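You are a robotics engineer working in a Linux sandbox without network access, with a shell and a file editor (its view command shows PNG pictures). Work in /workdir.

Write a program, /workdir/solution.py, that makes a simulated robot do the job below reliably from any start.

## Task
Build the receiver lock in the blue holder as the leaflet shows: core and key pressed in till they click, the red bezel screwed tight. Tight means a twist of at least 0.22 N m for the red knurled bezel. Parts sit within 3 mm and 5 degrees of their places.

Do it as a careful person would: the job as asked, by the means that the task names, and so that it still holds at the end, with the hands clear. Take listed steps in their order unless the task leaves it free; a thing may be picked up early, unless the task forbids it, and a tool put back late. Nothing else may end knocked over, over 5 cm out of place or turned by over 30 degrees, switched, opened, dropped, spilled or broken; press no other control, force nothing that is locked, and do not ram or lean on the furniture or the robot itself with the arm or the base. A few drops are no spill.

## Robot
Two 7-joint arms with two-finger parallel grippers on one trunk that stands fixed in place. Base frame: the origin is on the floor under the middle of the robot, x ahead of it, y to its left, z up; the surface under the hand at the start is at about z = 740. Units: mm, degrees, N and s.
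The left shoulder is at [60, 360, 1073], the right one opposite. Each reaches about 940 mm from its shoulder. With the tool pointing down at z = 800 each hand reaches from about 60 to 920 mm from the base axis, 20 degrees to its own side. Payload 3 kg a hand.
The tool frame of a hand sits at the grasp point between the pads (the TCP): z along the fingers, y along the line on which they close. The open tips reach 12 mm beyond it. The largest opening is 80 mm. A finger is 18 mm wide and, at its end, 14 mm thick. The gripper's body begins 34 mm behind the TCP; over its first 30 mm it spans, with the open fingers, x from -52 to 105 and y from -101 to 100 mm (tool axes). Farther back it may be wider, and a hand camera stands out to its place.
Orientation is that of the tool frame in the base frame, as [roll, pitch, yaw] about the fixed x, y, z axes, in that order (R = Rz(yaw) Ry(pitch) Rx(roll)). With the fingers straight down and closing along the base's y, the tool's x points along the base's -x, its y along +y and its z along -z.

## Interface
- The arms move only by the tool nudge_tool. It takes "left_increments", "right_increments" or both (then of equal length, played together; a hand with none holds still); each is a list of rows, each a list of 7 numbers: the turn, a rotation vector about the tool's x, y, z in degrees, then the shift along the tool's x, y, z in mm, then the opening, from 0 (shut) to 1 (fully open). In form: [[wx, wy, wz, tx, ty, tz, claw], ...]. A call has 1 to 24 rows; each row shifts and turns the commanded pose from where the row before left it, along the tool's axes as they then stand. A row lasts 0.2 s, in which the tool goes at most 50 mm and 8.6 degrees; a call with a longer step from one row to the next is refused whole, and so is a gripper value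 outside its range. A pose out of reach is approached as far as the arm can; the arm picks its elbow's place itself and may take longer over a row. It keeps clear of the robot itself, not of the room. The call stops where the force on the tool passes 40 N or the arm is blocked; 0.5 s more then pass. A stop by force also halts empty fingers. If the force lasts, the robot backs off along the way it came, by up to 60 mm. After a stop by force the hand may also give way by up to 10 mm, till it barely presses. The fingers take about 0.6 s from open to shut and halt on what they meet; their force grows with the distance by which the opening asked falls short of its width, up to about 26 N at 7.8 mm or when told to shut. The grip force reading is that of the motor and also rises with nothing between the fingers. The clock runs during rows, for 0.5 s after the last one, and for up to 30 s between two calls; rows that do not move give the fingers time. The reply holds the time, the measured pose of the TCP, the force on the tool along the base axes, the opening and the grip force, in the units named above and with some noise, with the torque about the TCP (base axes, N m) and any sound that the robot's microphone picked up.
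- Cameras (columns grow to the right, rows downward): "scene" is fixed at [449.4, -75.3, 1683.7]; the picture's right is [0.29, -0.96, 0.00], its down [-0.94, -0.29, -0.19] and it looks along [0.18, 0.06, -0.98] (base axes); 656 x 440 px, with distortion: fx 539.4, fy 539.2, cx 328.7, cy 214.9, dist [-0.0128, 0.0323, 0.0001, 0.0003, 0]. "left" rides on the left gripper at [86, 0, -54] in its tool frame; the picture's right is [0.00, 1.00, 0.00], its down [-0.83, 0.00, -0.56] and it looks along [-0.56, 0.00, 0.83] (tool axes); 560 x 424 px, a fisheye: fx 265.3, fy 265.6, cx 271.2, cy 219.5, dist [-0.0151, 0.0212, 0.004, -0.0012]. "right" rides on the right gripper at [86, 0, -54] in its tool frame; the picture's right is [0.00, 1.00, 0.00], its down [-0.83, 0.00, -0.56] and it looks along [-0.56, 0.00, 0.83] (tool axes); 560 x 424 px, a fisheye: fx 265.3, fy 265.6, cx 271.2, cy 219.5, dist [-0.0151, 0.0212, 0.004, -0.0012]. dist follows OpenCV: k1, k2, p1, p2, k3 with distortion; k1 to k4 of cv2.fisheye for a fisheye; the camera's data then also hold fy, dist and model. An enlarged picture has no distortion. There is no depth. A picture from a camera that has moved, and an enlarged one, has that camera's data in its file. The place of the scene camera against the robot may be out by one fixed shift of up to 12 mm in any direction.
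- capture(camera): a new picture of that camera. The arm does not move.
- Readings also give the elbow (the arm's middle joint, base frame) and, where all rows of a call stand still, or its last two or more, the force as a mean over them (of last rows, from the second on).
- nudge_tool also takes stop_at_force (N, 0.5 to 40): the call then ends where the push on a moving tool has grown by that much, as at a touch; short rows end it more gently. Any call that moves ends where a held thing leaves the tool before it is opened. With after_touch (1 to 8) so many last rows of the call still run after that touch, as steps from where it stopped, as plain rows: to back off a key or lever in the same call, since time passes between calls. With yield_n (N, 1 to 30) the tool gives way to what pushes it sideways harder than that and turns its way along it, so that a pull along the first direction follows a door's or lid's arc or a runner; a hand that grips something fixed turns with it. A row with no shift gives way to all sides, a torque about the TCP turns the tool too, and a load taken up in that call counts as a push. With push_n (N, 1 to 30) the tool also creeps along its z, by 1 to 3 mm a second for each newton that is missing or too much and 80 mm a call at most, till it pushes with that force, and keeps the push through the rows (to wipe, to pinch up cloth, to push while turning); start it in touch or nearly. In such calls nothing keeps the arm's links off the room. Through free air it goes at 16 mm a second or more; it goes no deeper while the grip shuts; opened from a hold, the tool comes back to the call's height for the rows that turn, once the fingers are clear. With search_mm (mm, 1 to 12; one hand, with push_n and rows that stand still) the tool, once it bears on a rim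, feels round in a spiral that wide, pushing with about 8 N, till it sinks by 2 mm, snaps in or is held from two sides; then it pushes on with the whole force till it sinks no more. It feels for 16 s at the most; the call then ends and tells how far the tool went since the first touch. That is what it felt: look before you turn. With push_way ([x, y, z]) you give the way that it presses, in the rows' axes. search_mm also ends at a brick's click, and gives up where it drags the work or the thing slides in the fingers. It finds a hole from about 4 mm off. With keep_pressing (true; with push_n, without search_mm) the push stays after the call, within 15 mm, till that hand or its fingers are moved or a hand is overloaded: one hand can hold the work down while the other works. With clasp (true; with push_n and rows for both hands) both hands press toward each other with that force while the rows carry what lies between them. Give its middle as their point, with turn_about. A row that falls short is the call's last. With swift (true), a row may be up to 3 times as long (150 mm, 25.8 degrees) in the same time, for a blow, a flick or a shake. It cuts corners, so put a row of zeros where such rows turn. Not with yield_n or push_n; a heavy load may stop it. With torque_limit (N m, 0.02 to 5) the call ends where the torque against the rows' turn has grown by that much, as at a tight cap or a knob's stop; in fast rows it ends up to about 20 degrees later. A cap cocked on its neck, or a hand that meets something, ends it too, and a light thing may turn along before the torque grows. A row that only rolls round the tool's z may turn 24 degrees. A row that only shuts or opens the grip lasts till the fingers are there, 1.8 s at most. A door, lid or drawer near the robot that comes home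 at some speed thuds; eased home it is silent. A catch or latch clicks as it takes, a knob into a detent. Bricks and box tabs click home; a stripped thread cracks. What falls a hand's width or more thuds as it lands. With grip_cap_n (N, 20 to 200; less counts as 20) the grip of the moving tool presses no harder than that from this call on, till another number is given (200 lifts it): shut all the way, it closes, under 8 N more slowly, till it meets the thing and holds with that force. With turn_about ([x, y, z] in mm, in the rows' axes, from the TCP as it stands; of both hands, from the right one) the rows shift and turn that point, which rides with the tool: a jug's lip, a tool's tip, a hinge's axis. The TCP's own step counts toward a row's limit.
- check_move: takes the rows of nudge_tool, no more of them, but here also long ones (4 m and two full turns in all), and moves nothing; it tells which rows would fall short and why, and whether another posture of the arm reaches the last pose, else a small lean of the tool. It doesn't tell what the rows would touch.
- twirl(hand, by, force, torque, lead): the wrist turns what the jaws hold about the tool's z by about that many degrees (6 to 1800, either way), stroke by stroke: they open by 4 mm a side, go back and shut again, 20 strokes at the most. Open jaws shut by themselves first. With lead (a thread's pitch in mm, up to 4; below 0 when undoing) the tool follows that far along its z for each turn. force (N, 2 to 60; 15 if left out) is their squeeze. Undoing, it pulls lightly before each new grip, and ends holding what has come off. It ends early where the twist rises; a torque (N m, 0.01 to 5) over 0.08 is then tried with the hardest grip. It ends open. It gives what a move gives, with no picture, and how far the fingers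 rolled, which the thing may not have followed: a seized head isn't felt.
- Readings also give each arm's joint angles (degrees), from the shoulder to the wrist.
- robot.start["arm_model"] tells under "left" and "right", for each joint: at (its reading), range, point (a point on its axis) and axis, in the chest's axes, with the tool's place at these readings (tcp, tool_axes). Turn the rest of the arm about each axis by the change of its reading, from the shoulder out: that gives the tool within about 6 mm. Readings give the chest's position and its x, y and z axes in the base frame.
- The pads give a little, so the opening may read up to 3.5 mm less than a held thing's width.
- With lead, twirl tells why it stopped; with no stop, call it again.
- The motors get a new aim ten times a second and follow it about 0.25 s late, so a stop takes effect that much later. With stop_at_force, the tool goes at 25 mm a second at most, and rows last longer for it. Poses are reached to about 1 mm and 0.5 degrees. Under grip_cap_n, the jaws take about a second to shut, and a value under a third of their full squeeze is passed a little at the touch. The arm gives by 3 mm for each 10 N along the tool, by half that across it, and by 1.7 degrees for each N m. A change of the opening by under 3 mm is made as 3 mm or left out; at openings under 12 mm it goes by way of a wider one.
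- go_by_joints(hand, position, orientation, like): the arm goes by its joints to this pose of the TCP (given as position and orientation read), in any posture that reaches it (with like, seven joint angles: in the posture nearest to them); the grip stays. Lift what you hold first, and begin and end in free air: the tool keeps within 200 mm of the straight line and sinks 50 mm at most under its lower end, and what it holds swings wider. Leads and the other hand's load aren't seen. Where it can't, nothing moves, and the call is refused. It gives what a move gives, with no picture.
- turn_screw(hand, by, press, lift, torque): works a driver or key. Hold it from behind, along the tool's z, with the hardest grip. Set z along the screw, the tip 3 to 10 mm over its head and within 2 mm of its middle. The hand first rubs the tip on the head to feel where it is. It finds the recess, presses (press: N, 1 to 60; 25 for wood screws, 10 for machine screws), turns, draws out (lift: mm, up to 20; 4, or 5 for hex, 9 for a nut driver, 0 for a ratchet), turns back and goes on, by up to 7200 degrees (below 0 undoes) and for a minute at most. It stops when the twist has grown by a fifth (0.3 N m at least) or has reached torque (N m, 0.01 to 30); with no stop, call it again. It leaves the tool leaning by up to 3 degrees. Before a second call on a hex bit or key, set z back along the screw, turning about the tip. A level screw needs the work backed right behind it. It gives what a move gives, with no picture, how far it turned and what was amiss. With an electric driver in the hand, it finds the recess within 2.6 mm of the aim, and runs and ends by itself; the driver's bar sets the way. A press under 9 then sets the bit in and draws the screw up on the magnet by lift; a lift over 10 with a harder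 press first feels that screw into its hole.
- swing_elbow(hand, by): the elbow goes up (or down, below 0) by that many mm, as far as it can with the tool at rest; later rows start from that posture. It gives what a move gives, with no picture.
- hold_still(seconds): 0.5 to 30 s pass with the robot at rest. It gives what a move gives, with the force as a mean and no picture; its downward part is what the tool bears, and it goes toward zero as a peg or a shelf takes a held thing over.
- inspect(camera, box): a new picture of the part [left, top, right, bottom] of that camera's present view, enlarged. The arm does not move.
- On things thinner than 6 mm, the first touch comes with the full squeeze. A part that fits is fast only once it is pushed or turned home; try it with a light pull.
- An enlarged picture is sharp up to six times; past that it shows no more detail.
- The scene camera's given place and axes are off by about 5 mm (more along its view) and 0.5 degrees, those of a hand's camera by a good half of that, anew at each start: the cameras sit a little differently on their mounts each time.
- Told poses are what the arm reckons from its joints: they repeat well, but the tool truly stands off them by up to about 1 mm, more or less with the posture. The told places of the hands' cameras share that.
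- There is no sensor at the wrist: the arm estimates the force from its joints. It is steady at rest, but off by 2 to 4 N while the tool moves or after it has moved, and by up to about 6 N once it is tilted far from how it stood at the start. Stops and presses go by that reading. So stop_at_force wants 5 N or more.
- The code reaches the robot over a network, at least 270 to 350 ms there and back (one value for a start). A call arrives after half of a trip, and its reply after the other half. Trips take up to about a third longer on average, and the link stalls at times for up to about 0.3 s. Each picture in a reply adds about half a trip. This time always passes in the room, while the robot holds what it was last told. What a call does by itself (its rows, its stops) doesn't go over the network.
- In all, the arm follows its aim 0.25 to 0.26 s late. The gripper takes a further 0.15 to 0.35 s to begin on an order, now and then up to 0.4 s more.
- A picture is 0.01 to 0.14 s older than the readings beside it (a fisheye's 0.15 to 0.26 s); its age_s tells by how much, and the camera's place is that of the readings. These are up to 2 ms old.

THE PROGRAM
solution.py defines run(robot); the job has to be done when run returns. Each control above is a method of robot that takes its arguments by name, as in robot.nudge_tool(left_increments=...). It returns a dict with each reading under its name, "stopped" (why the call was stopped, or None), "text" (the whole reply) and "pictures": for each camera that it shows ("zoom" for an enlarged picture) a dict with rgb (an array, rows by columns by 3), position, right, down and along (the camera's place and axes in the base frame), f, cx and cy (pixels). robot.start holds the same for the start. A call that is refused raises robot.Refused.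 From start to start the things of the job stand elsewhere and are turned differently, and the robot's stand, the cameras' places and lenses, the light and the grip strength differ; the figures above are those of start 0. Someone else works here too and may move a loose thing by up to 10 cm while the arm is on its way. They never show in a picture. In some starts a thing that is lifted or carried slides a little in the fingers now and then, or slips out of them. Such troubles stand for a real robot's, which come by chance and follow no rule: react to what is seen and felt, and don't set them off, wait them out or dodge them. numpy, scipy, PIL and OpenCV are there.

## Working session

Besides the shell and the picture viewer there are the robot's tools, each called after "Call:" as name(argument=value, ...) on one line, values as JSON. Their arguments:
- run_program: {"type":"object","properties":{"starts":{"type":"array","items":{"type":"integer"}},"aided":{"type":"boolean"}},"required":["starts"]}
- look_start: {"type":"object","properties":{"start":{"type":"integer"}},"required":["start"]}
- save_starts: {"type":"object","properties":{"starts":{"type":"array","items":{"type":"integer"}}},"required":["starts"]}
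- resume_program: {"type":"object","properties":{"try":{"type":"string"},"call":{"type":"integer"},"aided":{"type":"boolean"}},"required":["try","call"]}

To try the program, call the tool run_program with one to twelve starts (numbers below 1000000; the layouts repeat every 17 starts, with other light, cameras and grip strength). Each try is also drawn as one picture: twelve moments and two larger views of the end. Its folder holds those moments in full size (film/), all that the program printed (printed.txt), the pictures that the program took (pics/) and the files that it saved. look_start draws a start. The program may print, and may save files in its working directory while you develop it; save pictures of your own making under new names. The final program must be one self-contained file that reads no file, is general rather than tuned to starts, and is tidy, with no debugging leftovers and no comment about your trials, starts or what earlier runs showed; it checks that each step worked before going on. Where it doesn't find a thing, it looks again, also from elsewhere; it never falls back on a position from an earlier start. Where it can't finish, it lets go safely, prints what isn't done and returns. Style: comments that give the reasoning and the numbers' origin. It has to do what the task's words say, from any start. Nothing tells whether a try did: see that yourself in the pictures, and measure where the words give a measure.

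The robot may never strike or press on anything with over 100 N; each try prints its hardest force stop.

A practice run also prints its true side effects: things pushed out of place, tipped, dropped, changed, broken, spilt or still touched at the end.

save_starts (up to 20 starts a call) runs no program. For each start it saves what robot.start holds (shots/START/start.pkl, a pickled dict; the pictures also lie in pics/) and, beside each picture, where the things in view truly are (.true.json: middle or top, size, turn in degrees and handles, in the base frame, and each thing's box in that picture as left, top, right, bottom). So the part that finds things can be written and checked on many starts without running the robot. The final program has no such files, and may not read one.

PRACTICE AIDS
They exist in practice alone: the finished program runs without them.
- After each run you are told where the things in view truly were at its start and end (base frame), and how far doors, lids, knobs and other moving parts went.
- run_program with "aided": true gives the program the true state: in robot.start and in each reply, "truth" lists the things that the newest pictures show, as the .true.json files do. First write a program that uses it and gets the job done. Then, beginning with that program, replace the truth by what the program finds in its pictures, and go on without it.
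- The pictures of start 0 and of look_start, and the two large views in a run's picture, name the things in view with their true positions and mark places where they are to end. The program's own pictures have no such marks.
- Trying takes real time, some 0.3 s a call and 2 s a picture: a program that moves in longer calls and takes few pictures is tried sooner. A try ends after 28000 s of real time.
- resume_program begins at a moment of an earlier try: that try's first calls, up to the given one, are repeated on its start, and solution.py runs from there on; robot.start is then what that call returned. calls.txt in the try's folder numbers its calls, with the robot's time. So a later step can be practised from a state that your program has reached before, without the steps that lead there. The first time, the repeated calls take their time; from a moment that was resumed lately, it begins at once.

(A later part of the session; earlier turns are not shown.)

```bash
cd /workdir; cat dev/p3_vision.py
```

```text
# ----------------------------------------------------------------------------
# Pictures, and fitting a shape's edges to them
# ----------------------------------------------------------------------------


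def camera_pose(picture):
    axes = frame(picture["right"], picture["down"], picture["along"], picture["position"])
    axes[:3, :3] = Rotation.from_matrix(axes[:3, :3]).as_matrix()
    return axes


def pixels(lens, local):
    """Where points, given in the camera's axes, appear in its picture."""
    x, y, z = np.moveaxis(np.asarray(local, float), -1, 0)
    if lens.get("model") == "fisheye":
        r = np.hypot(x, y) + 1e-9
        angle = np.arctan2(r, z)
        scale = angle * np.polyval([*lens["dist"][::-1], 1], angle ** 2) / r
    else:
        scale = 1 / np.maximum(z, 1e-3)
    return np.stack([lens["cx"] + lens["f"] * x * scale,
                     lens["cy"] + lens.get("fy", lens["f"]) * y * scale], axis=-1)


def sample(image, places, outside=0):
    places = np.clip(places, -1e4, 1e4).astype(np.float32)
    return cv2.remap(image, places[..., 0], places[..., 1], cv2.INTER_LINEAR,
                     borderValue=(outside,) * 3)


def gradient_tensor(image, blur, valid=...):
    """Products of the colour gradient (xx, xy, yy), in units of what counts as an edge."""
    smooth = cv2.GaussianBlur(image.astype(np.float32), (0, 0), blur)
    gx, gy = (cv2.Sobel(smooth, cv2.CV_32F, k, 1 - k, scale=0.125) for k in (1, 0))
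    tensor = np.stack([(a * b).mean(axis=2) for a, b in ((gx, gx), (gx, gy), (gy, gy))], axis=2)
    grain = math.sqrt(np.median((tensor[..., 0] + tensor[..., 2])[valid]))
    # A step of 4 % of the brightness counts, so that dark things get their due.
    level = 1.5 * grain + 0.04 * (smooth.mean(axis=2, keepdims=True) + 15) / (2.5 * blur)
    return tensor / level ** 2


def edge_strength(tensor, normals):
    """0 to 1 for an edge across the normal; edges over 30 degrees askew count nothing."""
    nx, ny = normals[..., 0], normals[..., 1]
    across = tensor[..., 0] * nx * nx + 2 * tensor[..., 1] * nx * ny + tensor[..., 2] * ny * ny
    return np.maximum(4 * across - 3 * (tensor[..., 0] + tensor[..., 2]), 0)


class View:
    """A picture, the pose of its camera, and the (shape, pose) pairs that may hide things."""

    def __init__(self, picture, pose, screens=()):
        self.lens, self.rgb, self.pose, self.screens = picture, picture["rgb"], pose, list(screens)
        self.tensors = {}

    @property
    def eye(self):
        return self.pose[:3, 3]

    def project(self, points):
        return pixels(self.lens, apply(inverse(self.pose), points))

    def shows(self, points, screens=()):
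        height, width = self.rgb.shape[:2]
        u, v = self.project(points).T
        shown = (u > 3) & (v > 3) & (u < width - 4) & (v < height - 4)
        shown[shown] = ~hidden([*self.screens, *screens], points[shown], self.eye)
        return shown

    def edges_of(self, shape, pose, screens=()):
        """The shape's edge points and directions, in its own frame, that this picture shows."""
        points, directions = shape.edges_from(apply(inverse(pose), self.eye))
        shown = self.shows(apply(pose, points), screens)
        return points[shown], directions[shown]

    def match(self, points, directions, reach):
        """For each edge point: the way across it, how far off (mm) an edge lies, how clearly."""
        sight = points - self.eye
        ways = np.cross(directions, unit(sight))
        seen_length = np.linalg.norm(ways, axis=1)
        ways = unit(ways)
        places = self.project(points)
        tangents = unit(self.project(points + directions) - places)
        normals = tangents[:, ::-1] * [1, -1]
        gain = ((self.project(points + ways) - places) * normals).sum(axis=1)  # pixels a mm
        stride = 2 ** max(0, math.ceil(math.log2(reach * np.median(np.abs(gain)) / 9)))
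        if stride not in self.tensors:
            self.tensors[stride] = gradient_tensor(self.rgb, 0.4 + 0.7 * stride)
        offsets = stride * np.arange(-12.0, 13.0)
        tensor = sample(self.tensors[stride], places[:, None] + offsets[:, None] * normals[:, None])
        power = np.sqrt(edge_strength(tensor, normals[:, None]))
        left, middle, right = power[:, :-2], power[:, 1:-1], power[:, 2:]
        peaks = (middle > left) & (middle >= right)
        fraction = 0.5 * (right - left) / np.where(peaks, 2 * middle - left - right, 1e9)
        gaps = (offsets[1:-1] + stride * fraction) / np.where(gain, gain, 1e-9)[:, None]
        merit = peaks * middle ** 2 / (middle ** 2 + 1) * np.exp(-(gaps / reach) ** 2)
        best = np.arange(len(points)), merit.argmax(axis=1)
        return ways, gaps[best], merit[best], seen_length


class Fit:
    """A pose with its evidence: the share of the edges found, and their length in mm."""

    def __init__(self, pose, share=0.0, length=0.0, weight=None, slips=()):
        self.pose, self.share, self.length = pose, share, length
        self.weight, self.slips = weight, slips

    @property
    def score(self):
        # Clutter alone matches about a third of any edges; only what is above that counts.
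        return (self.share - 0.35) * self.length if self.length else -np.inf


def fit_shape(shape, pose, views, reach=2.0, finest=0.25, trust=(20.0, 10.0), axes=np.eye(3),
              slip=0.4, screens=()):
    """Move the pose till the shape's edges lie on the pictures' edges.

    The search narrows from reach to finest (mm). trust says how far the given pose may be
    out, in degrees and mm, each as one number or as one for each of the axes. Every view may
    slip by about so many mm, since the arm's true place is off by that, differently each time.
    """
    first, count = pose, len(views)
    spread = np.concatenate([np.radians(np.broadcast_to(trust[0], 3)),
                             np.broadcast_to(trust[1], 3)])
    to_axes = np.kron(np.eye(2), axes.T) / spread[:, None]
    slips = np.zeros((count, 3))
    rounds = max(1, math.ceil(math.log(reach / finest) / math.log(1.5)) + 1)
    for k, width in enumerate([*np.geomspace(reach, finest, rounds), finest, finest]):
        if k % 3 == 0:
            shown = [view.edges_of(shape, pose, screens) for view in views]
        middle = apply(pose, shape.middle)
        blocks, gaps, merits, lengths = [], [], [], []
        for n, (view, (points, directions)) in enumerate(zip(views, shown)):
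            if len(points) < 5:
                continue
            points = apply(pose, points)
            ways, gap, merit, length = view.match(points + slips[n], directions @ pose[:3, :3].T,
                                                  width)
            rows = np.zeros((len(points), 6 + 3 * count))
            rows[:, :3], rows[:, 3:6] = np.cross(points - middle, ways), ways
            rows[:, 6 + 3 * n:9 + 3 * n] = ways
            blocks.append(rows), gaps.append(gap), merits.append(merit), lengths.append(length)
        if not blocks:
            return Fit(first)
        rows, gaps = np.vstack(blocks), np.concatenate(gaps)
        merits, lengths = np.concatenate(merits), np.concatenate(lengths)
        drift = np.concatenate([np.radians(turn_of(pose @ inverse(first))),
                                middle - apply(first, shape.middle)])
        prior = np.eye(6 + 3 * count) / slip ** 2
        prior[:6, :6] = to_axes.T @ to_axes
        pull = -prior @ np.concatenate([drift, slips.ravel()])
        step = np.zeros(len(prior))
        for _ in range(3):
            misfit = (gaps - rows @ step) / (0.5 * width)
            weights = merits * lengths / (1 + misfit ** 2) / width ** 2
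            weight = rows.T @ (rows * weights[:, None])
            step = np.linalg.solve(weight + prior, rows.T @ (weights * gaps) + pull)
        pose = about(middle, twist(step[:6])) @ pose
        slips += step[6:].reshape(count, 3)
    return Fit(pose, merits @ lengths / lengths.sum(), shape.spacing * lengths.sum(),
               weight[:6, :6], slips)


@cache
def template(shape, tilt, roll):
    """Edge points, their headings and the length that each stands for, on the search's grid.

    The shape is rolled about its z, tilted about x and seen down the z axis from 250 mm.
    Edges that lie side by side within a cell of the grid count once.
    """
    attitude = turn(X, tilt) @ turn(Z, roll) @ shift(*-shape.middle)
    points, directions = shape.edges_from(apply(inverse(attitude), 250 * Z))
    points, ahead = (apply(attitude, p) for p in (points, points + directions))
    points, ahead = (p[:, :2] / (1 - p[:, 2:] / 250) for p in (points, ahead))
    ways = ahead - points
    lengths, ways, size = shape.spacing * np.linalg.norm(ways, axis=1), unit(ways), shape.radius / 16
    near = np.exp(-0.5 * ((points[:, None] - points) ** 2).sum(axis=2) / size ** 2)
    crowding = (near * (ways @ ways.T) ** 4) @ lengths / (2.5 * size)
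    lengths = np.cumsum(lengths / np.maximum(crowding, 1))
    kept = np.searchsorted(lengths, lengths[-1] * stations(120, 1))
    return points[kept], np.arctan2(ways[kept, 1], ways[kept, 0]), lengths[-1] / 120


def guess_poses(shape, view, centre, spread, count=6, tilts=(0, 180)):
    """Rough poses, best first, for a shape whose middle shows within the spread of the centre.

    All attitudes whose axis leans by so many degrees (tilts) are tried, in steps of 10 to 15
    degrees, on a grid that is as coarse as these steps.
    """
    back = unit(view.eye - centre)
    side = unit(np.cross(back, [0.1, 1, 0.05]))
    plane = frame(side, np.cross(back, side), back, centre)
    cell = shape.radius / 16
    reach = math.ceil(spread / cell)
    half = reach + 19
    steps = (np.arange(3 * (2 * half + 1)) - 3 * half - 1) * cell / 3
    grid = np.stack([*np.meshgrid(steps, steps), np.zeros((len(steps),) * 2)], axis=-1)
    places = view.project(apply(plane, grid))
    coarseness = np.linalg.norm(places[0, 0] - places[-1, -1]) / len(steps)
    rgb = cv2.GaussianBlur(view.rgb, (0, 0), 0.3 * coarseness)
    tensor = gradient_tensor(cv2.remap(rgb, places.astype(np.float32), None, cv2.INTER_LINEAR,
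                                       borderMode=cv2.BORDER_REPLICATE), 0.8)
    maps, busy = [], cv2.medianBlur(tensor[..., 0] + tensor[..., 2], 5)
    for a in np.arange(12) * np.pi / 12:
        power = edge_strength(tensor, np.array([-math.sin(a), math.cos(a)])).astype(np.float32)
        # Shading on round metal is broad; only what stands out from its surroundings is an edge.
        power = cv2.dilate(power / (power + 1 + busy), np.ones((3, 3)))
        maps.append(cv2.GaussianBlur(power, (0, 0), 1.5)[1::3, 1::3])
    # One row for each heading and place of an edge point, one column for each shift of the shape.
    width = 2 * reach + 1
    table = np.lib.stride_tricks.sliding_window_view(np.array(maps), (width, width), axis=(1, 2))
    table = table.reshape(-1, width ** 2) - np.float32(0.25)
    spins = np.radians(np.arange(0, 360, 10))
    turns = np.array([plane @ turn(Z, math.degrees(spin)) for spin in spins])
    found = []
    for tilt in range(0, 181, 15):
        for roll in range(0, shape.period if 0 < tilt < 180 else 1, 15) or [0]:
            attitudes = turns @ turn(X, tilt) @ turn(Z, roll)
            lean = np.degrees(np.arccos(np.clip(attitudes[:, 2, 2], -1, 1)))
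            kept = np.flatnonzero((lean > tilts[0] - 10) & (lean < tilts[1] + 10))
            if not len(kept):
                continue
            points, headings, length = template(shape, tilt, roll)
            spots = (points @ [1, 1j]) * np.exp(1j * spins[kept, None]) / cell
            columns, rows = (np.clip(np.rint(v) + 19, 0, 38) for v in (spots.real, spots.imag))
            ways = np.rint((headings + spins[kept, None]) * 12 / np.pi) % 12
            index = ((ways * 39 + rows) * 39 + columns).astype(int).ravel()
            scores = csr_matrix((np.full(len(index), length, np.float32), index,
                                 len(points) * np.arange(len(kept) + 1)),
                                (len(kept), len(table))) @ table
            found += [(row.max(), row.argmax(), attitudes[k]) for k, row in zip(kept, scores)]
    poses = []
    for _, place, attitude in sorted(found, key=lambda entry: -entry[0])[:400]:
        row, column = np.array(divmod(place, width)) - reach
        pose = shift(*(cell * (column * plane[:3, 0] + row * plane[:3, 1]))) @ attitude \
            @ shift(*-shape.middle)
        if all(difference(shape, pose, other) > 0.35 * shape.radius for other in poses):
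            poses.append(pose)
            if len(poses) == count:
                break
    return poses


def difference(shape, a, b):
    """About how far the shape's surface moves between two poses, its symmetry apart."""
    step = inverse(a) @ b
    lean = angle_between(step[:3, 2], Z)
    roll = wrap(math.degrees(math.atan2(step[1, 0] - step[0, 1], step[0, 0] + step[1, 1])),
                shape.period) if shape.period else 0
    return np.linalg.norm(apply(step, shape.middle) - shape.middle) \
        + 0.7 * shape.radius * math.radians(math.hypot(lean, roll))


def best_fit(shape, poses, views, reach=3.0, **options):
    """The best of the fits that start from these poses."""
    fit = max((fit_shape(shape, pose, views, reach, **options) for pose in poses),
              key=lambda fit: fit.score)
    if shape in (BARREL, CORE):  # their lugs are too small to draw the fit round from afar
        fit = max((fit_shape(shape, fit.pose @ turn(Z, roll), views, 1.2, **options)
                   for roll in range(0, 180, 15)), key=lambda fit: fit.score)
    return fit
```

```bash
cd /workdir; cat dev/p4_search.py dev/p5_arm.py
```

```text
# ----------------------------------------------------------------------------
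# Finding things on the table
# ----------------------------------------------------------------------------


def table_grid(cell, height):
    """Points over all of the table that the arms reach; rows go along y, columns along x."""
    x, y = np.meshgrid(np.arange(330, 1100, cell), np.arange(-480, 600, cell))
    return np.stack([x, y, np.full(x.shape, TABLE_Z + height)], axis=-1)


def peaks(image, apart, least):
    """The places (row, column) of the image's local maxima, highest first."""
    top = (image == cv2.dilate(image, np.ones((2 * apart + 1,) * 2))) & (image > least)
    return np.argwhere(top)[np.argsort(-image[top])]


def find_rectangles(views, x_span, y_span, height, yaws):
    """Poses, best first, at which the sides of a level rectangle lie on edges in the pictures."""
    cell = 3.0
    grid, tensors = table_grid(cell, height), []
    for view in views:
        shown = view.shows(grid.reshape(-1, 3)).reshape(grid.shape[:2]).astype(np.uint8)
        plan = sample(cv2.GaussianBlur(view.rgb, (0, 0), 0.7), view.project(grid))
        tensors.append(gradient_tensor(plan, 1.0, shown > 0)
                       * cv2.erode(shown, np.ones((7, 7)))[..., None])
    corners, scores = np.array(rectangle(*x_span, *y_span)) / cell, []
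    half = math.ceil(np.linalg.norm(corners, axis=1).max())
    for yaw in yaws:
        ends, score = corners @ turn(Z, yaw)[:2, :2].T + half, 0
        for k in (0, 1):
            power = np.max([edge_strength(tensor, turn(Z, yaw)[:2, 1 - k]) for tensor in tensors], 0)
            sides = np.zeros((2 * half + 1,) * 2, np.float32)
            for a, b in ((k, k + 1), (k + 2, (k + 3) % 4)):
                along = ends[a] + stations(300, 1)[:, None] * (ends[b] - ends[a])
                np.add.at(sides, tuple(np.rint(along).astype(int).T[::-1]), math.dist(ends[a], ends[b]))
            score += cv2.filter2D((power / (power + 1)).astype(np.float32), -1, sides,
                                  borderType=cv2.BORDER_CONSTANT)
        scores.append(score)
    best = np.argmax(scores, axis=0)
    return [shift(*grid[row, column, :2], TABLE_Z) @ turn(Z, yaws[best[row, column]])
            for row, column in peaks(np.max(scores, axis=0), 4, 0)[:8]]


def find_fixture(name, views, screens=()):
    """The best fit of the holder, the board or the leaflet to wide and enlarged pictures."""
    shape, height, yaws, turns = {
        "holder": (HOLDER, 15, range(0, 180, 3), (0, 180)),
        "board": (BOARD, 9, range(0, 180, 3), (0, 180)),
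        "leaflet": (LEAFLET, 0, range(-136, -43, 2), (0,))}[name]
    spans = np.array([shape.low, shape.high]).T[:2]
    if name == "leaflet":  # only its foot lies on the table
        spans[1, 1] = spans[1, 0] + 1.5
    wide = [view for view in views if view.lens.get("model") == "fisheye"]
    level = dict(trust=((0.1, 0.1, 5), (15, 15, 0.5)), slip=1.5, screens=screens)
    fits = [fit_shape(shape, pose @ turn(Z, angle), wide, reach=14, finest=2.5, **level)
            for pose in find_rectangles(wide, *spans, height, yaws)[:5] for angle in turns]
    fits.sort(key=lambda fit: -fit.score)
    log(name, [(round(float(f.share),2), int(f.length)) for f in fits])
    return max((fit_shape(shape, fit.pose, views, reach=6, finest=0.8, **level) for fit in fits[:3]),
               key=lambda fit: fit.score)
# ----------------------------------------------------------------------------
# The arms
# ----------------------------------------------------------------------------

FULL_OPENING = 80.0


class Trouble(Exception):
    """A step didn't go as planned; whoever catches this looks again and tries anew."""


class Moved(Trouble):
    """The thing of this name isn't where it was."""


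class Kinematics:
    """An arm's joints, for many poses at a time."""

    def __init__(self, start, side):
        model = start["arm_model"][side]
        chest = frame(*start["chest axes"], start["chest position"])
        self.zero = np.array(model["at"])
        self.points = apply(chest, model["point"])
        self.axes = unit(np.array(model["axis"]) @ chest[:3, :3].T)
        self.tool = chest @ frame(*model["tool_axes"], model["tcp"])
        self.low, self.high = np.array(model["range"]).T + [[5], [-5]]
        self.low[3] = 36  # the arm is straight at 27 degrees, where it can't be steered

    def chain(self, joints):
        """Tool poses, and each joint's point and axis."""
        joints = np.atleast_2d(joints)
        link = np.tile(np.eye(4), (len(joints), 1, 1))
        points, axes = [], []
        for point, axis, angle in zip(self.points, self.axes, np.radians(joints - self.zero).T):
            points.append(link[:, :3, :3] @ point + link[:, :3, 3])
            axes.append(link[:, :3, :3] @ axis)
            link[:, :3, :3] = Rotation.from_rotvec(axes[-1] * angle[:, None]).as_matrix() \
                @ link[:, :3, :3]
            link[:, :3, 3] = points[-1] - link[:, :3, :3] @ point
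        return link @ self.tool, np.stack(points, axis=1), np.stack(axes, axis=1)

    def cramp(self, joints):
        """How far each joint is into the last 25 degrees of its range, signed, as a fraction."""
        return (np.maximum(joints - self.high + 25, 0) - np.maximum(self.low + 25 - joints, 0)) / 25

    def solve(self, poses):
        """Joint angles with the elbow up, and their strain, which is infinite out of reach."""
        poses = np.reshape(poses, (-1, 4, 4))
        joints = np.tile([0.0, 20, 0, 110, 0, 50, 0], (len(poses), 1))
        roll_middle = (self.low[6] + self.high[6]) / 2
        for k in range(45):
            tool, points, axes = self.chain(joints)
            askew = poses[:, :3, :3] @ tool[:, :3, :3].transpose(0, 2, 1)
            error = np.hstack([(poses[:, :3, 3] - tool[:, :3, 3]) / 300,
                               Rotation.from_matrix(askew).as_rotvec()])
            jacobian = np.concatenate([np.cross(axes, tool[:, None, :3, 3] - points) / 300, axes], 2)
            ease = -0.25 * self.cramp(joints) * (10 < k < 38)
            ease[:, 2] -= 0.15 * np.radians(joints[:, 2]) * (k < 38)
            rest = error - (ease[:, None] @ jacobian)[:, 0]
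            damped = jacobian.transpose(0, 2, 1) @ jacobian + 0.002 * np.eye(6)
            step = np.degrees(ease + (jacobian @ np.linalg.solve(damped, rest[..., None]))[..., 0])
            joints += step * np.minimum(1, 25 / (np.abs(step).max(axis=1, keepdims=True) + 1e-9))
            if k < 15:  # the wrist's roll may still go round the other way
                joints[:, 6] = roll_middle + wrap(joints[:, 6] - roll_middle)
                joints[:, :6] = np.clip(joints[:, :6], self.low[:6], self.high[:6])
            else:
                joints = np.clip(joints, self.low, self.high)
        strain = (self.cramp(joints) ** 2).sum(axis=1) + (joints[:, 2] / 90) ** 2
        return joints, np.where(np.abs(error).max(axis=1) < 0.003, strain, np.inf)

    def balls(self, joints):
        """Balls of 65 mm radius that cover wrist, forearm and elbow."""
        _, points, axes = self.chain(joints)
        elbow, wrist = points[:, 3], points[:, 5]
        return np.stack([wrist + 60 * axes[:, 5], wrist - 60 * axes[:, 5],
                         *[wrist + s * (elbow - wrist) for s in (0, 0.25, 0.5, 0.75, 1)]], axis=1)


def room(poses, opening, things, load=None, limit=20.0):
    """The least clearance of fingers, load and hand at each pose; the hand wants 4 mm more."""
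    tips = [apply(pose, FINGER.skin) for pose in finger_poses(np.eye(4), opening)]
    if load:
        tips.append(apply(load[1], load[0].skin[::4]))
    return np.minimum(clearance(poses, np.vstack(tips), things, limit),
                      clearance(poses, HAND.skin, things, limit + 4) - 4)


class Arm:
    """One arm with its gripper and camera. world maps names to the (shape, pose) of things."""

    def __init__(self, robot, side, world, readings):
        self.robot, self.side, self.world, self.readings = robot, side, world, readings
        self.kinematics = Kinematics(robot.start, side)
        self.lens = robot.start["pictures"][side]
        self.mount = MOUNT
        self.claw = min(1.0, self.opening / FULL_OPENING)
        self.other = None
        self.held = None  # the shape and pose, in the tool frame, of what the fingers hold

    # -- readings

    @property
    def pose(self):
        pose = shift(*self.readings[self.side + "_position"])
        pose[:3, :3] = Rotation.from_euler("xyz", self.readings[self.side + "_orientation"],
                                           degrees=True).as_matrix()
        return pose

    @property
    def opening(self):
        return self.readings[self.side + "_opening"]

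    @property
    def joints(self):
        return np.array(self.readings[self.side + "_joint angles"])

    @property
    def force(self):
        return np.array(self.readings[self.side + "_wrist_force"])

    def call(self, control, **arguments):
        try:
            reply = getattr(self.robot, control)(**arguments)
        except self.robot.Refused as refusal:
            raise Trouble(f"{control} was refused: {refusal}") from None
        self.readings.update(reply)
        return reply

    # -- room to move

    def outline(self):
        """The hand and its load as things in another's way."""
        load = [(self.held[0], self.pose @ self.held[1])] if self.held else []
        return hand_outline(self.pose, self.opening) + load

    def things(self, *but):
        """All that this hand must keep clear of."""
        return [thing for name, thing in self.world.items() if name not in but] + self.other.outline()

    def room(self, poses):
        return room(poses, self.opening, self.things(), self.held)

    def strain(self, poses):
        """Joint angles and their strain; that is infinite, too, where the links would touch."""
        joints, strain = self.kinematics.solve(poses)
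        balls = self.kinematics.balls(joints)
        gap = balls[..., 2].min(axis=1) - TABLE_Z
        if "leaflet" in self.world:
            shape, pose = self.world["leaflet"]
            gaps = shape.distance(apply(inverse(pose), balls.reshape(-1, 3)))
            gap = np.minimum(gap, gaps.reshape(len(joints), -1).min(axis=1))
        return joints, np.where(gap > 80, strain, np.inf)

    # -- moving

    def rows_along(self, poses, stride=48.0):
        """Rows of nudge_tool from here through the poses, none over the limits of a row."""
        rows, here = [], self.pose
        for pose in poses:
            step = inverse(here) @ pose
            spin = turn_of(step)
            count = math.ceil(max(np.linalg.norm(step[:3, 3]) / stride,
                                  np.linalg.norm(spin) / 8.3, 1e-9))
            for k in range(count):
                way = turn(spin, k / count)[:3, :3].T @ step[:3, 3]
                rows.append([*(spin / count), *(way / count), self.claw])
            here = pose
        return rows

    def still(self, count=1):
        return [[0.0] * 6 + [self.claw]] * count

    def nudge(self, rows, **options):
        """Play the rows; the reply is that of the last call, or of the one that was stopped."""
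        for k in range(0, len(rows), 24):
            part = [[float(v) for v in row] for row in rows[k:k + 24]]
            reply = self.call("nudge_tool", **{self.side + "_increments": part}, **options)
            if reply["stopped"]:
                break
        return reply

    def miss(self, goal):
        return distance_between(self.pose, goal)

    def move(self, *poses, within=2.5, stride=48.0):
        """Go straight through the poses.

        The joints stick by half a mm, so a close tolerance takes a few corrections. The still
        row at the end lets the arm come to rest before its pose is read.
        """
        goal = poses[-1]
        if all(self.miss(pose) < within for pose in poses):
            return
        for _ in range(4):
            stopped = self.nudge(self.rows_along(poses, stride) + self.still())["stopped"]
            if stopped:
                raise Trouble(stopped)
            if self.miss(goal) < within or self.miss(goal) > 15:
                break
            poses = [goal]
        if self.miss(goal) > max(within, 2.5):
            raise Trouble(f"the {self.side} hand fell {self.miss(goal):.0f} mm short")

    def is_clear(self, route, margin):
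        """Whether the straight ways through these poses keep the margin, where the ends allow."""
        dense = np.array([shift(*(s * (q[:3, 3] - p[:3, 3]))) @ p
                          @ turn(turn_of(inverse(p) @ q), s) for p, q in zip(route, route[1:])
                          for s in stations(distance_between(p, q), 10)])
        ends = np.array([route[0], route[-1]])
        away = np.array([[distance_between(end, pose) for pose in dense] for end in ends])
        wanted = (self.room(ends)[:, None] + 0.15 * away - 1).min(axis=0)
        return (self.room(dense) >= np.minimum(wanted, margin)).all()

    def travel(self, goal):
        """Go to a pose in free air, by the lowest way that is clear.

        Far moves go by the joints, to the posture that was planned; in a long series of rows
        the shoulder would wind itself up to its stop.
        """
        start = self.pose
        heights = max(start[2, 3], goal[2, 3]) + np.array([40, 90, 150, 150, 230])
        vias = [(start, goal)] + [
            [shift(-back, 0, max(0, min(height, 1090) - pose[2, 3])) @ pose for pose in (start, goal)]
            for height, back in zip([min(start[2, 3], goal[2, 3]) + 100, *heights],
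                                    (0, 0, 0, 0, 100, 150))]
        joints, strain = self.strain([b for _, b in vias])
        if strain[0] == np.inf:
            raise Trouble(f"the {self.side} hand can't reach that pose")
        far = np.abs(joints[0] - self.joints).max() > 50
        for (a, b), posture in zip(np.array(vias)[strain < np.inf], joints[strain < np.inf]):
            if not far:
                if self.is_clear([start, a, b, goal], 12):
                    return self.move(a, b, goal)
                continue
            fractions = np.linspace(0, 1, 30)[:, None]
            swing = self.kinematics.chain(self.joints + fractions * (posture - self.joints))[0]
            swing[:, :3, 3] += (1 - fractions) * (a - start)[:3, 3]
            if room(swing, self.opening, self.things(), self.held, limit=36).min() > 35 \
                    and self.is_clear([start, a], 12) and self.is_clear([b, goal], 12):
                self.move(a)
                self.swing(b, posture)
                return self.move(goal)
        raise Trouble(f"no clear way for the {self.side} hand")

    def swing(self, goal, posture):
        attitude = Rotation.from_matrix(goal[:3, :3]).as_euler("xyz", degrees=True)
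        reply = self.call("go_by_joints", hand=self.side, position=goal[:3, 3].tolist(),
                          orientation=attitude.tolist(), like=posture.tolist())
        log("swung", self.side, reply["time_s"], self.miss(goal), self.joints - posture)
        if reply["stopped"]:
            raise Trouble(reply["stopped"])

    def park(self):
        """Wait high at the robot's side, clear of the work and of the other arm."""
        spot = shift(440, 500 if self.side == "left" else -500, 1030) @ DOWN
        if self.miss(spot) > 10:
            self.travel(spot)

    def set_opening(self, opening):
        self.claw = float(np.clip(opening / FULL_OPENING, 0, 1))
        return self.nudge(self.still(2))

    def feel(self, goal, force, stride=2.0):
        """Go slowly to the goal, but stop at a touch.

        A stop comes 0.25 s late; at a stride of 2 mm a row, that adds 2.5 mm and 8 N.
        """
        return self.nudge(self.rows_along([goal], stride) + self.still(), stop_at_force=force)

    def withdraw(self, distance):
        self.move(self.pose @ shift(z=-distance), stride=25)

    def let_go(self):
        self.held = None
        self.set_opening(self.opening + 9)
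        self.withdraw(45)

    # -- looking

    def photograph(self, point, radius):
        """An enlarged picture of what lies within the radius of the point."""
        local = apply(inverse(self.pose @ self.mount), point)
        u, v = pixels(self.lens, local)
        half = self.lens["f"] * math.atan2(radius, np.linalg.norm(local))
        height, width = self.lens["rgb"].shape[:2]
        box = np.clip([u - half, v - half, u + half, v + half], 0, [width, height] * 2)
        picture = self.call("inspect", camera=self.side, box=[int(b) for b in box])["pictures"]["zoom"]
        # The picture tells the attitude more finely; the position is to agree with the tool's.
        tool = camera_pose(picture) @ inverse(MOUNT)
        tool[:3, 3] = self.pose[:3, 3]
        view = View(picture, tool @ self.mount, hand_outline(tool, self.opening)[1:]
                    + hand_outline(self.other.pose, self.other.opening))
        view.tool = tool
        return view

    def viewpoints(self, point, distance, sight=-Z, span=12):
        """Reachable, clear tool poses that show the point about along the sight, best first.

        All within the span, in degrees, around the point is to be in the picture.
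        """
        poses, costs = [], []
        for yaw in range(-180, 180, 30):
            for lean in (-12, 0, 15, 30):
                attitude = turn(Z, yaw) @ DOWN @ turn(Y, -lean)
                # Between these angles from the tool's z, neither fingers nor frame get in the way.
                wanted = attitude[:3, :3].T @ unit(sight)
                down = np.clip(math.degrees(math.atan2(-wanted[0], wanted[2])), span - 8, 47 - span)
                aside = np.clip(math.degrees(math.asin(wanted[1])), span - 34, 34 - span)
                line = (attitude @ turn(Y, -down) @ turn(X, -aside))[:3, 2]
                poses.append(shift(*(point - distance * line - apply(attitude, MOUNT[:3, 3]))) @ attitude)
                costs.append((angle_between(line, sight) / 12) ** 2 + (lean / 40) ** 2)
        poses = np.array(poses)
        joints, strain = self.strain(poses)
        costs = costs + strain + np.abs(joints - self.joints).max(axis=1) / 90
        costs[self.room(poses) < 12] = np.inf
        return [poses[k] for k in np.argsort(costs) if costs[k] < np.inf]

    def face(self, point, distance, sight=-Z, **options):
        """Bring the camera to where it sees the point from about that far and along the sight."""
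        trouble = Trouble(f"the {self.side} camera can't be brought there")
        for pose in self.viewpoints(point, distance, sight, **options)[:3]:
            try:
                return self.travel(pose)
            except Trouble as error:
                trouble = error
        raise trouble

    def calibrate(self):
        """Find where the camera truly sits (up to 6 mm off) by the look of the open fingers.

        That makes pictures right at the fingertips. The camera may be askew by 0.3 degrees as
        well, which is 0.2 mm at 40 mm from them, where the last look at anything is taken.
        """
        self.set_opening(FULL_OPENING)
        view = self.photograph(self.pose[:3, 3], 58)
        view.screens = []
        fit = max((fit_shape(pad_lines(self.opening), view.tool @ shift(*offset), [view], reach=3,
                             finest=0.3, trust=(0.01, 5), slip=0.01)
                   for offset in product((-3.5, 0, 3.5), repeat=3)), key=lambda fit: fit.share)
        if fit.share < 0.4:
            raise Trouble(f"the {self.side} camera doesn't show its fingers clearly")
        self.mount = inverse(fit.pose) @ view.tool @ self.mount
        return fit
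```

```bash
cd /workdir; cat dev/p6_grips.py dev/p7_job.py
```

```text
# ----------------------------------------------------------------------------
# Choosing grips
# ----------------------------------------------------------------------------


class Grip:
    """The tool's pose in a part's frame, the width between the pads, and what speaks against it."""

    def __init__(self, pose, width, cost=0.0, opening=None):
        self.pose, self.width, self.cost, self.opening = pose, width, cost, opening


def grip_pose(height, depth, roll, lean):
    """The point at that height on the part's axis lies at that z of the tool."""
    return shift(z=height) @ turn(Z, roll) @ turn(Y, lean) @ DOWN @ shift(z=-depth)


def rolls_of(zone, pose):
    """The ways the pads may close on a zone; on a round one, the first of them is level."""
    if zone[3] is None:
        return heading(pose[2, :3]) + np.arange(0, 360, 15)
    return zone[3], zone[3] + 180


def contact(zone, tool):
    """The length of the zone that lies between the pads."""
    axis = np.outer(np.arange(zone[0], zone[1], 0.5), Z)
    return 0.5 * (FINGER.solids[0].distance(apply(inverse(tool), axis) + 5 * Y) < -0.4).sum()


def fitting(part, grips):
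    """Those grips in which nothing but the pads' faces meets the part."""
    kept = []
    for width in {grip.width for grip in grips}:
        alike = [grip for grip in grips if grip.width == width]
        gaps = clearance([inverse(grip.pose) for grip in alike], part.shape.skin[::2],
                         hand_outline(np.eye(4), width + 0.8), limit=1.0)
        kept += [grip for grip, gap in zip(alike, gaps) if gap > 0.1]
    return kept


def building_grips(part, pose):
    """The grips with which a part can be built in."""
    zone, (height, depth, leans) = part.zones[0], part.hold
    return fitting(part, [
        Grip(grip_pose(height, depth, roll, lean), zone[2], ((abs(lean) - leans[0]) / 20) ** 2)
        for roll in rolls_of(zone, pose) for lean in leans])


def lifting_grips(part, pose):
    """The grips from above with which a part can be lifted as it lies."""
    up, grips = pose[2, :3], []
    for zone in part.zones:
        heights = np.arange(zone[0] - 4, zone[1] + 5, max(2.5, (zone[1] - zone[0]) / 7))
        for roll in rolls_of(zone, pose):
            steepest = math.degrees(math.atan2(up @ turn(Z, roll)[:3, 0], up[2]))
            for lean in steepest + np.array([0, -12, 12, -24, 24, -36, 36]):
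                attitude = grip_pose(0, 0, roll, lean)
                slant = angle_between(-attitude[:3, 2], up)
                if slant > 40:
                    continue
                for height, depth in product(heights, (3, 6, 9)):
                    tool = shift(z=height) @ attitude @ shift(z=-depth)
                    length = contact(zone, tool)
                    # A long line of contact near the part's middle keeps it from swinging.
                    cost = (max(0, 12 - length) / 5) ** 2 + (slant / 30) ** 2 + depth / 20 \
                        + abs(height - part.shape.middle[2]) / 30 + 2 * abs(up @ tool[:3, 1])
                    if length >= 4:
                        grips.append(Grip(tool, zone[2], cost))
    return grips


def reachable(arm, pose, grips):
    """The grips that this arm can take and lift from, with its strain added to their cost."""
    if not grips:
        return []
    # Grips of one attitude lie within a few cm of each other, so one of them stands for all.
    kinds = [grip.pose[:3, :3].round(3).tobytes() for grip in grips]
    tools = dict(zip(kinds, (pose @ grip.pose for grip in grips)))
    poses = np.array(list(tools.values()))
    strain = arm.strain(np.vstack([poses, poses @ shift(z=-60)]))[1].reshape(2, -1).max(axis=0)
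    strain = dict(zip(tools, strain))
    return [Grip(grip.pose, grip.width, grip.cost + strain[kind])
            for grip, kind in zip(grips, kinds) if strain[kind] < np.inf]


def with_room(part, pose, grips, things, least=0.7):
    """Yields the grips that the open fingers can get to, about best first, with their opening."""
    grips = sorted(grips, key=lambda grip: grip.cost)
    for first in range(0, len(grips), 50):
        found = []
        for grip in fitting(part, grips[first:first + 50]):
            tool = pose @ grip.pose
            if room(tool, grip.width, things, limit=3)[0] < least:
                continue
            way = [tool @ shift(z=-back) for back in (0, 12, 30)]
            gap, margin = max((min(room(way, grip.width + 2 * margin, things, limit=3).min(),
                                   room(way, grip.width + 2 * margin, [(part.shape, pose)],
                                        limit=3).min() + 0.5), margin) for margin in (2.5, 5))
            if gap >= least:
                found.append(Grip(grip.pose, grip.width, grip.cost + 0.3 * (3 - gap) ** 2,
                                  grip.width + 2 * margin))
        yield from sorted(found, key=lambda grip: grip.cost)


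def beside(grips, giver, width):
    """The grips that a second hand can take while the giver's tool (part's frame) holds on."""
    if not grips:
        return []
    things = hand_outline(giver, width) + hand_outline(giver, width + 8)[1:]
    way = np.array([[grip.pose @ shift(z=-back) for back in (0, 15, 40)] for grip in grips])
    gaps = np.minimum(*(room(way, grips[0].width + more, things, limit=5) for more in (0, 8)))
    return [Grip(grip.pose, grip.width, grip.cost + 0.15 * (5 - gap) ** 2, grip.width + 8)
            for grip, gap in zip(grips, gaps.reshape(-1, 3).min(axis=1)) if gap > 1.2]


def meeting(giver, taker, grips, things):
    """Where the giver's tool is to be, and by which grip the taker is to take its load; or None.

    Each hand comes from its own side. Low places are preferred: from there a part falls less.
    """
    side = 1 if giver.side == "left" else -1
    attitudes = np.array([turn(Z, side * bearing) @ turn(Y, -slant) @ turn(Z, roll) @ DOWN
                          for bearing in (-30, -60, -90) for slant in (20, 45, 70, 90)
                          for roll in range(0, 360, 20)])
    grips = sorted(grips, key=lambda grip: grip.cost)[:12]
    steps = np.array([giver.held[1] @ grip.pose for grip in grips])
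    for height in (110, 150, 200):
        gives = shift(540, 0, TABLE_Z + height) @ attitudes
        give_joints, give_strain = giver.strain(gives)
        give_strain[room(gives, giver.opening, things, giver.held) < 15] = np.inf
        takes = gives[:, None] @ steps
        fair = (give_strain < 1)[:, None] & (side * takes[..., 1, 2] > 0.2) & (takes[..., 2, 2] < 0.1)
        give, grip = np.nonzero(fair)
        if not len(give):
            continue
        takes = takes[give, grip]
        take_joints, take_strain = taker.strain(takes)
        apart = np.linalg.norm(giver.kinematics.balls(give_joints[give])[:, :, None]
                               - taker.kinematics.balls(take_joints)[:, None], axis=3)
        costs = give_strain[give] + take_strain + [grips[k].cost for k in grip] \
            + np.abs(give_joints[give] - giver.joints).max(axis=1) / 150 \
            + takes[:, 2, 2] ** 2 / 4 + np.where(apart.min(axis=(1, 2)) > 200, 0, np.inf)
        for k in np.argsort(costs)[:30]:
            way = [takes[k], takes[k] @ shift(z=-70)]
            if costs[k] < np.inf and room(way, 50, things).min() > 15 \
                    and taker.strain(way)[1].max() < 1.5:
                return gives[give[k]], grips[grip[k]]
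    return None
# ----------------------------------------------------------------------------
# The job
# ----------------------------------------------------------------------------


def middle_of(thing):
    return apply(thing[1], thing[0].middle)


class Job:
    def __init__(self, robot):
        self.world, readings = {"table": TABLE}, dict(robot.start)
        self.arms = [Arm(robot, side, self.world, readings) for side in ("right", "left")]
        self.arms[0].other, self.arms[1].other = self.arms[1], self.arms[0]
        self.built = {}  # name: pose in the frame of the shell
        self.examined = set()  # loose parts whose poses were seen from close by

    def things(self, *but):
        return [thing for name, thing in self.world.items() if name not in but]

    # -- the lock as far as it is built

    def seat(self, part):
        """Where the part is to be let down."""
        holder = self.world["holder"][1]
        if part.name == "shell":
            return holder @ SHELL_SEAT
        if part.name == "pin":
            return holder @ SHELL_SEAT @ shift(x=PIN_STROKE) @ part.seat
        shell = self.world["shell"][1]
        # Lugs and blade go by the notches as they stand, which have 3 degrees of play.
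        guide = self.built.get({"core": "barrel", "key": "core"}.get(part.name), np.eye(4))
        return shell @ part.seat @ turn(Z, heading(guide[:3, 0]))

    def put_lock(self, shell):
        for name, pose in self.built.items():
            self.world[name] = (self.world[name][0], shell @ pose)

    def see_holder(self, views, screens=()):
        old = self.world["holder"][1]
        fit = fit_shape(HOLDER, old, views, reach=3, finest=0.4, trust=((0.2, 0.2, 3), 3),
                        screens=[*screens, *self.things("table", "holder", "leaflet", "board")])
        log("holder", fit.share, fit.pose[:3, 3] - old[:3, 3], turn_of(fit.pose @ inverse(old)))
        if fit.share < 0.2:
            raise Moved("holder")
        self.world["holder"] = (HOLDER, slipped(fit))
        if self.built:
            self.put_lock(slipped(fit) @ inverse(old) @ self.world["shell"][1])

    def see_lock(self, views, screens=()):
        old = self.world["shell"][1]
        lock = Group([(self.world[name][0], pose) for name, pose in self.built.items()
                      if name not in ("pin", "plunger")])
        around = [self.world[name] for name in ("holder", "pin") if name in self.world]
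        fit = fit_shape(lock, old, views, reach=2.5, trust=((0.4, 0.4, 2), 2),
                        screens=[*screens, *around])
        log("lock", fit.share, fit.pose[:3, 3] - old[:3, 3], turn_of(fit.pose @ inverse(old)))
        if fit.share < 0.2:
            raise Moved("holder")
        self.put_lock(slipped(fit))

    def examine(self, part):
        """Find a loose part's pose from close by, from above and aslant."""
        shape, pose = self.world[part.name]
        middle = apply(pose, shape.middle)
        arm = self.arms[int(middle[1] > 0)]
        arm.other.park()
        views = []
        for sight in (-Z, unit([0.6, 0, -0.8])):
            arm.face(middle, 150 + shape.radius, sight)
            views.append(arm.photograph(middle, shape.radius + 15))
        poses = [pose] + [guess for view in views for guess in guess_poses(shape, view, middle, 10, 3)]
        fit = best_fit(shape, poses, views, screens=self.things("table", part.name))
        log("examined", part.name, fit.share, apply(fit.pose, shape.middle), fit.pose[:3, 2])
        for view in views: shot(view, [(shape, fit.pose)], "examine")
        if fit.share < 0.35:
            raise Moved(part.name)
        self.world[part.name] = (shape, fit.pose)
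        self.examined.add(part.name)

    # -- taking

    def see_held(self, arm, part, view=None):
        """Measure how the part sits in the fingers, which close on it along the tool's y."""
        shape, old = arm.held
        view = view or arm.photograph(apply(arm.pose @ old, shape.middle), shape.radius + 6)
        fit = fit_shape(shape, view.tool @ old, [view], reach=2.5, slip=0.05,
                        trust=((1.5, 6, 6), (1.5, 0.3, 2)), axes=view.tool[:3, :3])
        step = inverse(view.tool) @ fit.pose @ inverse(old)
        log("held", fit.share, apply(inverse(view.tool) @ fit.pose, shape.middle) - apply(old, shape.middle), turn_of(step), arm.opening)
        shot(view, [(shape, fit.pose)], "held")
        if fit.share < 0.3:
            raise Trouble(f"the {part.name} doesn't show in the fingers")
        arm.held = (shape, inverse(view.tool) @ fit.pose)

    def close_in(self, arm, part, grip):
        """Come along the fingers' axis to the grip, looking twice on the way, and close."""
        shape, pose = self.world[part.name]
        arm.set_opening(max(grip.opening, min(grip.opening + 20, 45)))
        views = []
        for back, go in ((70, arm.travel), (30, arm.move)):
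            go(pose @ grip.pose @ shift(z=-back))
            views.append(arm.photograph(apply(pose, shape.middle), shape.radius + 8))
            fit = fit_shape(shape, pose, views, reach=3, trust=(3, 3), slip=0.2,
                            screens=self.things("table", part.name))
            log("aim", fit.share, apply(fit.pose, shape.middle) - apply(pose, shape.middle), turn_of(fit.pose @ inverse(pose)))
            shot(views[-1], [(shape, fit.pose)], "aim")
            if fit.share < 0.33:
                raise Moved(part.name)
            pose = slipped(fit)
            self.world[part.name] = (shape, pose)
            if back == 70:
                arm.set_opening(grip.opening)
        goal = pose @ grip.pose
        arm.move(goal @ shift(z=-22), within=0.6)
        arm.feel(goal, 10)
        if arm.miss(goal) > 0.6:
            arm.feel(goal, 10)
        if arm.miss(goal) > 2:
            arm.withdraw(40)
            raise Trouble(f"the fingers met something on the way to the {part.name}")
        log("at grip", (inverse(goal) @ arm.pose)[:3, 3], arm.force)
        arm.set_opening(grip.width - 4 if part.name == "boot" else 0)
        log("closed", arm.opening, arm.readings[arm.side + "_grip_force"], arm.force)
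        if not grip.width - 5 < arm.opening < grip.width + 1.5:
            arm.set_opening(grip.opening)
            arm.withdraw(40)
            raise Trouble(f"the fingers didn't close on the {part.name}")
        held = inverse(arm.pose) @ pose
        held[1, 3] -= apply(held, grip.pose[2, 3] * Z)[1]  # closing has brought it to the middle
        arm.held = (shape, held)
        del self.world[part.name]
        self.examined.discard(part.name)

    def seatings(self, arm, part, grips):
        """For each grip: the cost of building the part in by it, and the best turn of the seat."""
        rolls = np.array([turn(Z, roll) for roll in range(0, 360, part.shape.period or 20)])
        tools = self.seat(part) @ rolls @ np.array([grip.pose for grip in grips])[:, None]
        tools = tools.reshape(-1, 4, 4)
        steep = np.flatnonzero(tools[:, 2, 2] < -0.75)
        costs = np.full(len(tools), np.inf)
        if len(steep):
            low, high = (shift(z=z) @ tools[steep] for z in (part.drop, part.mouth + 45))
            joints, strain = arm.strain(np.vstack([low, high]))
            gap = room(low, grips[0].width + 6, self.things(part.name), limit=1)
            costs[steep] = strain.reshape(2, -1).max(axis=0) + np.where(gap > 0.2, 0, np.inf) \
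                + 8 * (1 + low[:, 2, 2]) + np.abs(joints[:len(low), 6] - arm.joints[6]) / 400
        costs = costs.reshape(len(grips), -1)
        return costs.min(axis=1), rolls[costs.argmin(axis=1)]

    def seatable(self, arm, part, pose):
        """The grips by which this arm could build the part in."""
        grips = building_grips(part, pose)
        return [Grip(grip.pose, grip.width, grip.cost + cost)
                for grip, cost in zip(grips, self.seatings(arm, part, grips)[0]) if cost < np.inf]

    def choose(self, part):
        """An arm and a grip: to build the part in, else to hand it over, else to lay it nearer."""
        pose, things = self.world[part.name][1], self.things(part.name)

        def best(options):
            options = [(grip.cost, k, arm, grip) for k, (arm, grip) in enumerate(options) if grip]
            return min(options)[2:] if options else None

        def first(arm, grips, wanted=lambda grip: True):
            return arm, next(filter(wanted, with_room(part, pose, grips, things)), None)

        final = {arm: self.seatable(arm, part, pose) for arm in self.arms}
        choice = best(first(arm, reachable(arm, pose, [
            grip for grip in final[arm] if (pose @ grip.pose)[2, 2] < -0.7])) for arm in self.arms)
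        if choice and choice[1].cost < 6:
            return choice
        grips = lifting_grips(part, pose)
        grips = {arm: reachable(arm, pose, grips) for arm in self.arms}
        if abs(part.hold[2][0]) > 45 or pose[2, 2] < 0.8:
            choice = best(first(arm, grips[arm], lambda grip, arm=arm: beside(
                final[arm.other], grip.pose, grip.width)) for arm in self.arms
                if final[arm.other]) or choice
        choice = choice or best(first(arm, grips[arm]) for arm in self.arms)
        if not choice:
            raise Trouble(f"there is no way to take the {part.name}")
        return choice

    def pick_up(self, part):
        arm, grip = self.choose(part)
        log("pick", part.name, arm.side, grip.cost, grip.opening, grip.pose[:3, 3], grip.pose[:3, 2])
        arm.other.park()
        pose = self.world[part.name][1]
        self.close_in(arm, part, grip)
        # The key has to be drawn along the slot of its stand.
        up = pose[:3, 2] if pose[2, 2] > 0.99 else Z
        arm.move(shift(*(35 * up)) @ arm.pose, stride=15)
        self.see_held(arm, part)

    def hand_over(self, giver, part):
        """Pass the part to the other hand; False if there is no way to."""
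        taker, held = giver.other, giver.held[1]
        grips = beside(self.seatable(taker, part, giver.pose @ held), inverse(held), giver.opening + 1)
        plan = grips and meeting(giver, taker, grips, self.things())
        if not plan:
            return False
        log("meet", plan[0][:3, 3], plan[0][:3, 2], plan[1].cost, (plan[0] @ held @ plan[1].pose)[:3, 2])
        giver.travel(plan[0])
        self.see_held(giver, part)
        self.world[part.name] = (part.shape, giver.pose @ giver.held[1])
        try:
            self.close_in(taker, part, plan[1])
        finally:
            self.world.pop(part.name, None)
        giver.let_go()
        giver.park()
        self.see_held(taker, part)
        return True

    def set_down(self, arm, part):
        """Put the part on the table where both hands reach it, upright if it nearly is."""
        shape, held = arm.held
        pose = arm.pose @ held
        lean = angle_between(pose[:3, 2], Z)
        stance = min(part.stances, key=lambda s: abs(s - lean))
        pose = turn(unit(np.cross(Z, pose[:3, 2])), stance - lean) @ pose
        pose[:3, 3] = -pose[:3, :3] @ shape.middle
        pose[2, 3] += TABLE_Z - apply(pose, shape.skin)[:, 2].min()
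        things = self.things("table")
        spots = np.array([shift(x, y) for x in range(440, 620, 30) for y in range(-120, 121, 30)])
        free = clearance(spots, apply(pose, shape.skin[::8]), things, limit=45)
        spot = spots[np.argmax(free - np.hypot(spots[:, 0, 3] - 540, spots[:, 1, 3]) / 20)]
        tools = np.array([spot @ turn(Z, yaw) @ pose @ inverse(held) for yaw in range(0, 360, 20)])
        joints, strain = arm.strain(tools)
        strain += np.abs(joints - arm.joints).max(axis=1) / 150
        strain[room(tools, arm.opening + 8, things) < 5] = np.inf
        tool = tools[strain.argmin()]
        arm.other.park()
        arm.travel(shift(z=15) @ tool)
        arm.move(shift(z=3) @ tool)
        arm.feel(shift(z=-0.7) @ tool, 6, stride=0.7)
        self.world[part.name] = (shape, arm.pose @ held)
        arm.let_go()

    # -- building in

    def line_up(self, arm, part, roll):
        """Bring the part over its seat, measuring both in the same pictures."""
        views = []
        for above, go in ((45, arm.travel), (7, arm.move)):
            go(shift(z=part.mouth + above) @ self.seat(part) @ roll @ inverse(arm.held[1]))
            load = (part.shape, arm.pose @ arm.held[1])
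            mouth = shift(z=part.mouth) @ self.seat(part)
            low = middle_of((part.shape, mouth)) - part.shape.radius * Z * (part.name != "pin")
            view = arm.photograph((middle_of(load) + low) / 2, 1.2 * part.shape.radius + 12 + above / 2)
            self.see_held(arm, part, view)
            view.screens.append((part.shape, view.tool @ arm.held[1]))
            views.append(view)
            if part.name in ("shell", "pin"):
                self.see_holder(views)
            else:
                self.see_lock(views)
            shot(view, [self.world[n] for n in ("holder", *self.built)] , "target")
        return self.seat(part) @ roll @ inverse(arm.held[1])

    def place(self, arm, part, roll):
        arm.other.park()
        tool = self.line_up(arm, part, roll)
        arm.move(shift(z=part.mouth + 2) @ tool, within=0.35)
        log("lined up", (arm.pose @ inverse(tool))[:3, :3] @ tool[:3, 3] + (arm.pose @ inverse(tool))[:3, 3] - tool[:3, 3], turn_of(arm.pose @ inverse(tool)), arm.force)
        # The part goes down to its seat, or till the fingers are about to touch the lock.
        heights = np.arange(0, part.mouth, 0.5)
        gaps = room([shift(z=z) @ tool for z in heights], arm.opening + 1, self.things(), limit=1)
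        stop = heights[gaps < 0.7].max(initial=-0.5) + 0.5
        stop = max(stop, {"boot": 12, "bezel": 6}.get(part.name, 0))
        reply = arm.feel(shift(z=stop) @ tool, 8)
        log("lowered", stop, arm.pose[:3, 3] - tool[:3, 3], arm.force, reply["stopped"])
        self.after(arm, part, tool)


def slipped(fit):
    """The fitted pose as the arm would reckon it in the posture of the last view."""
    return shift(*fit.slips[-1]) @ fit.pose
```

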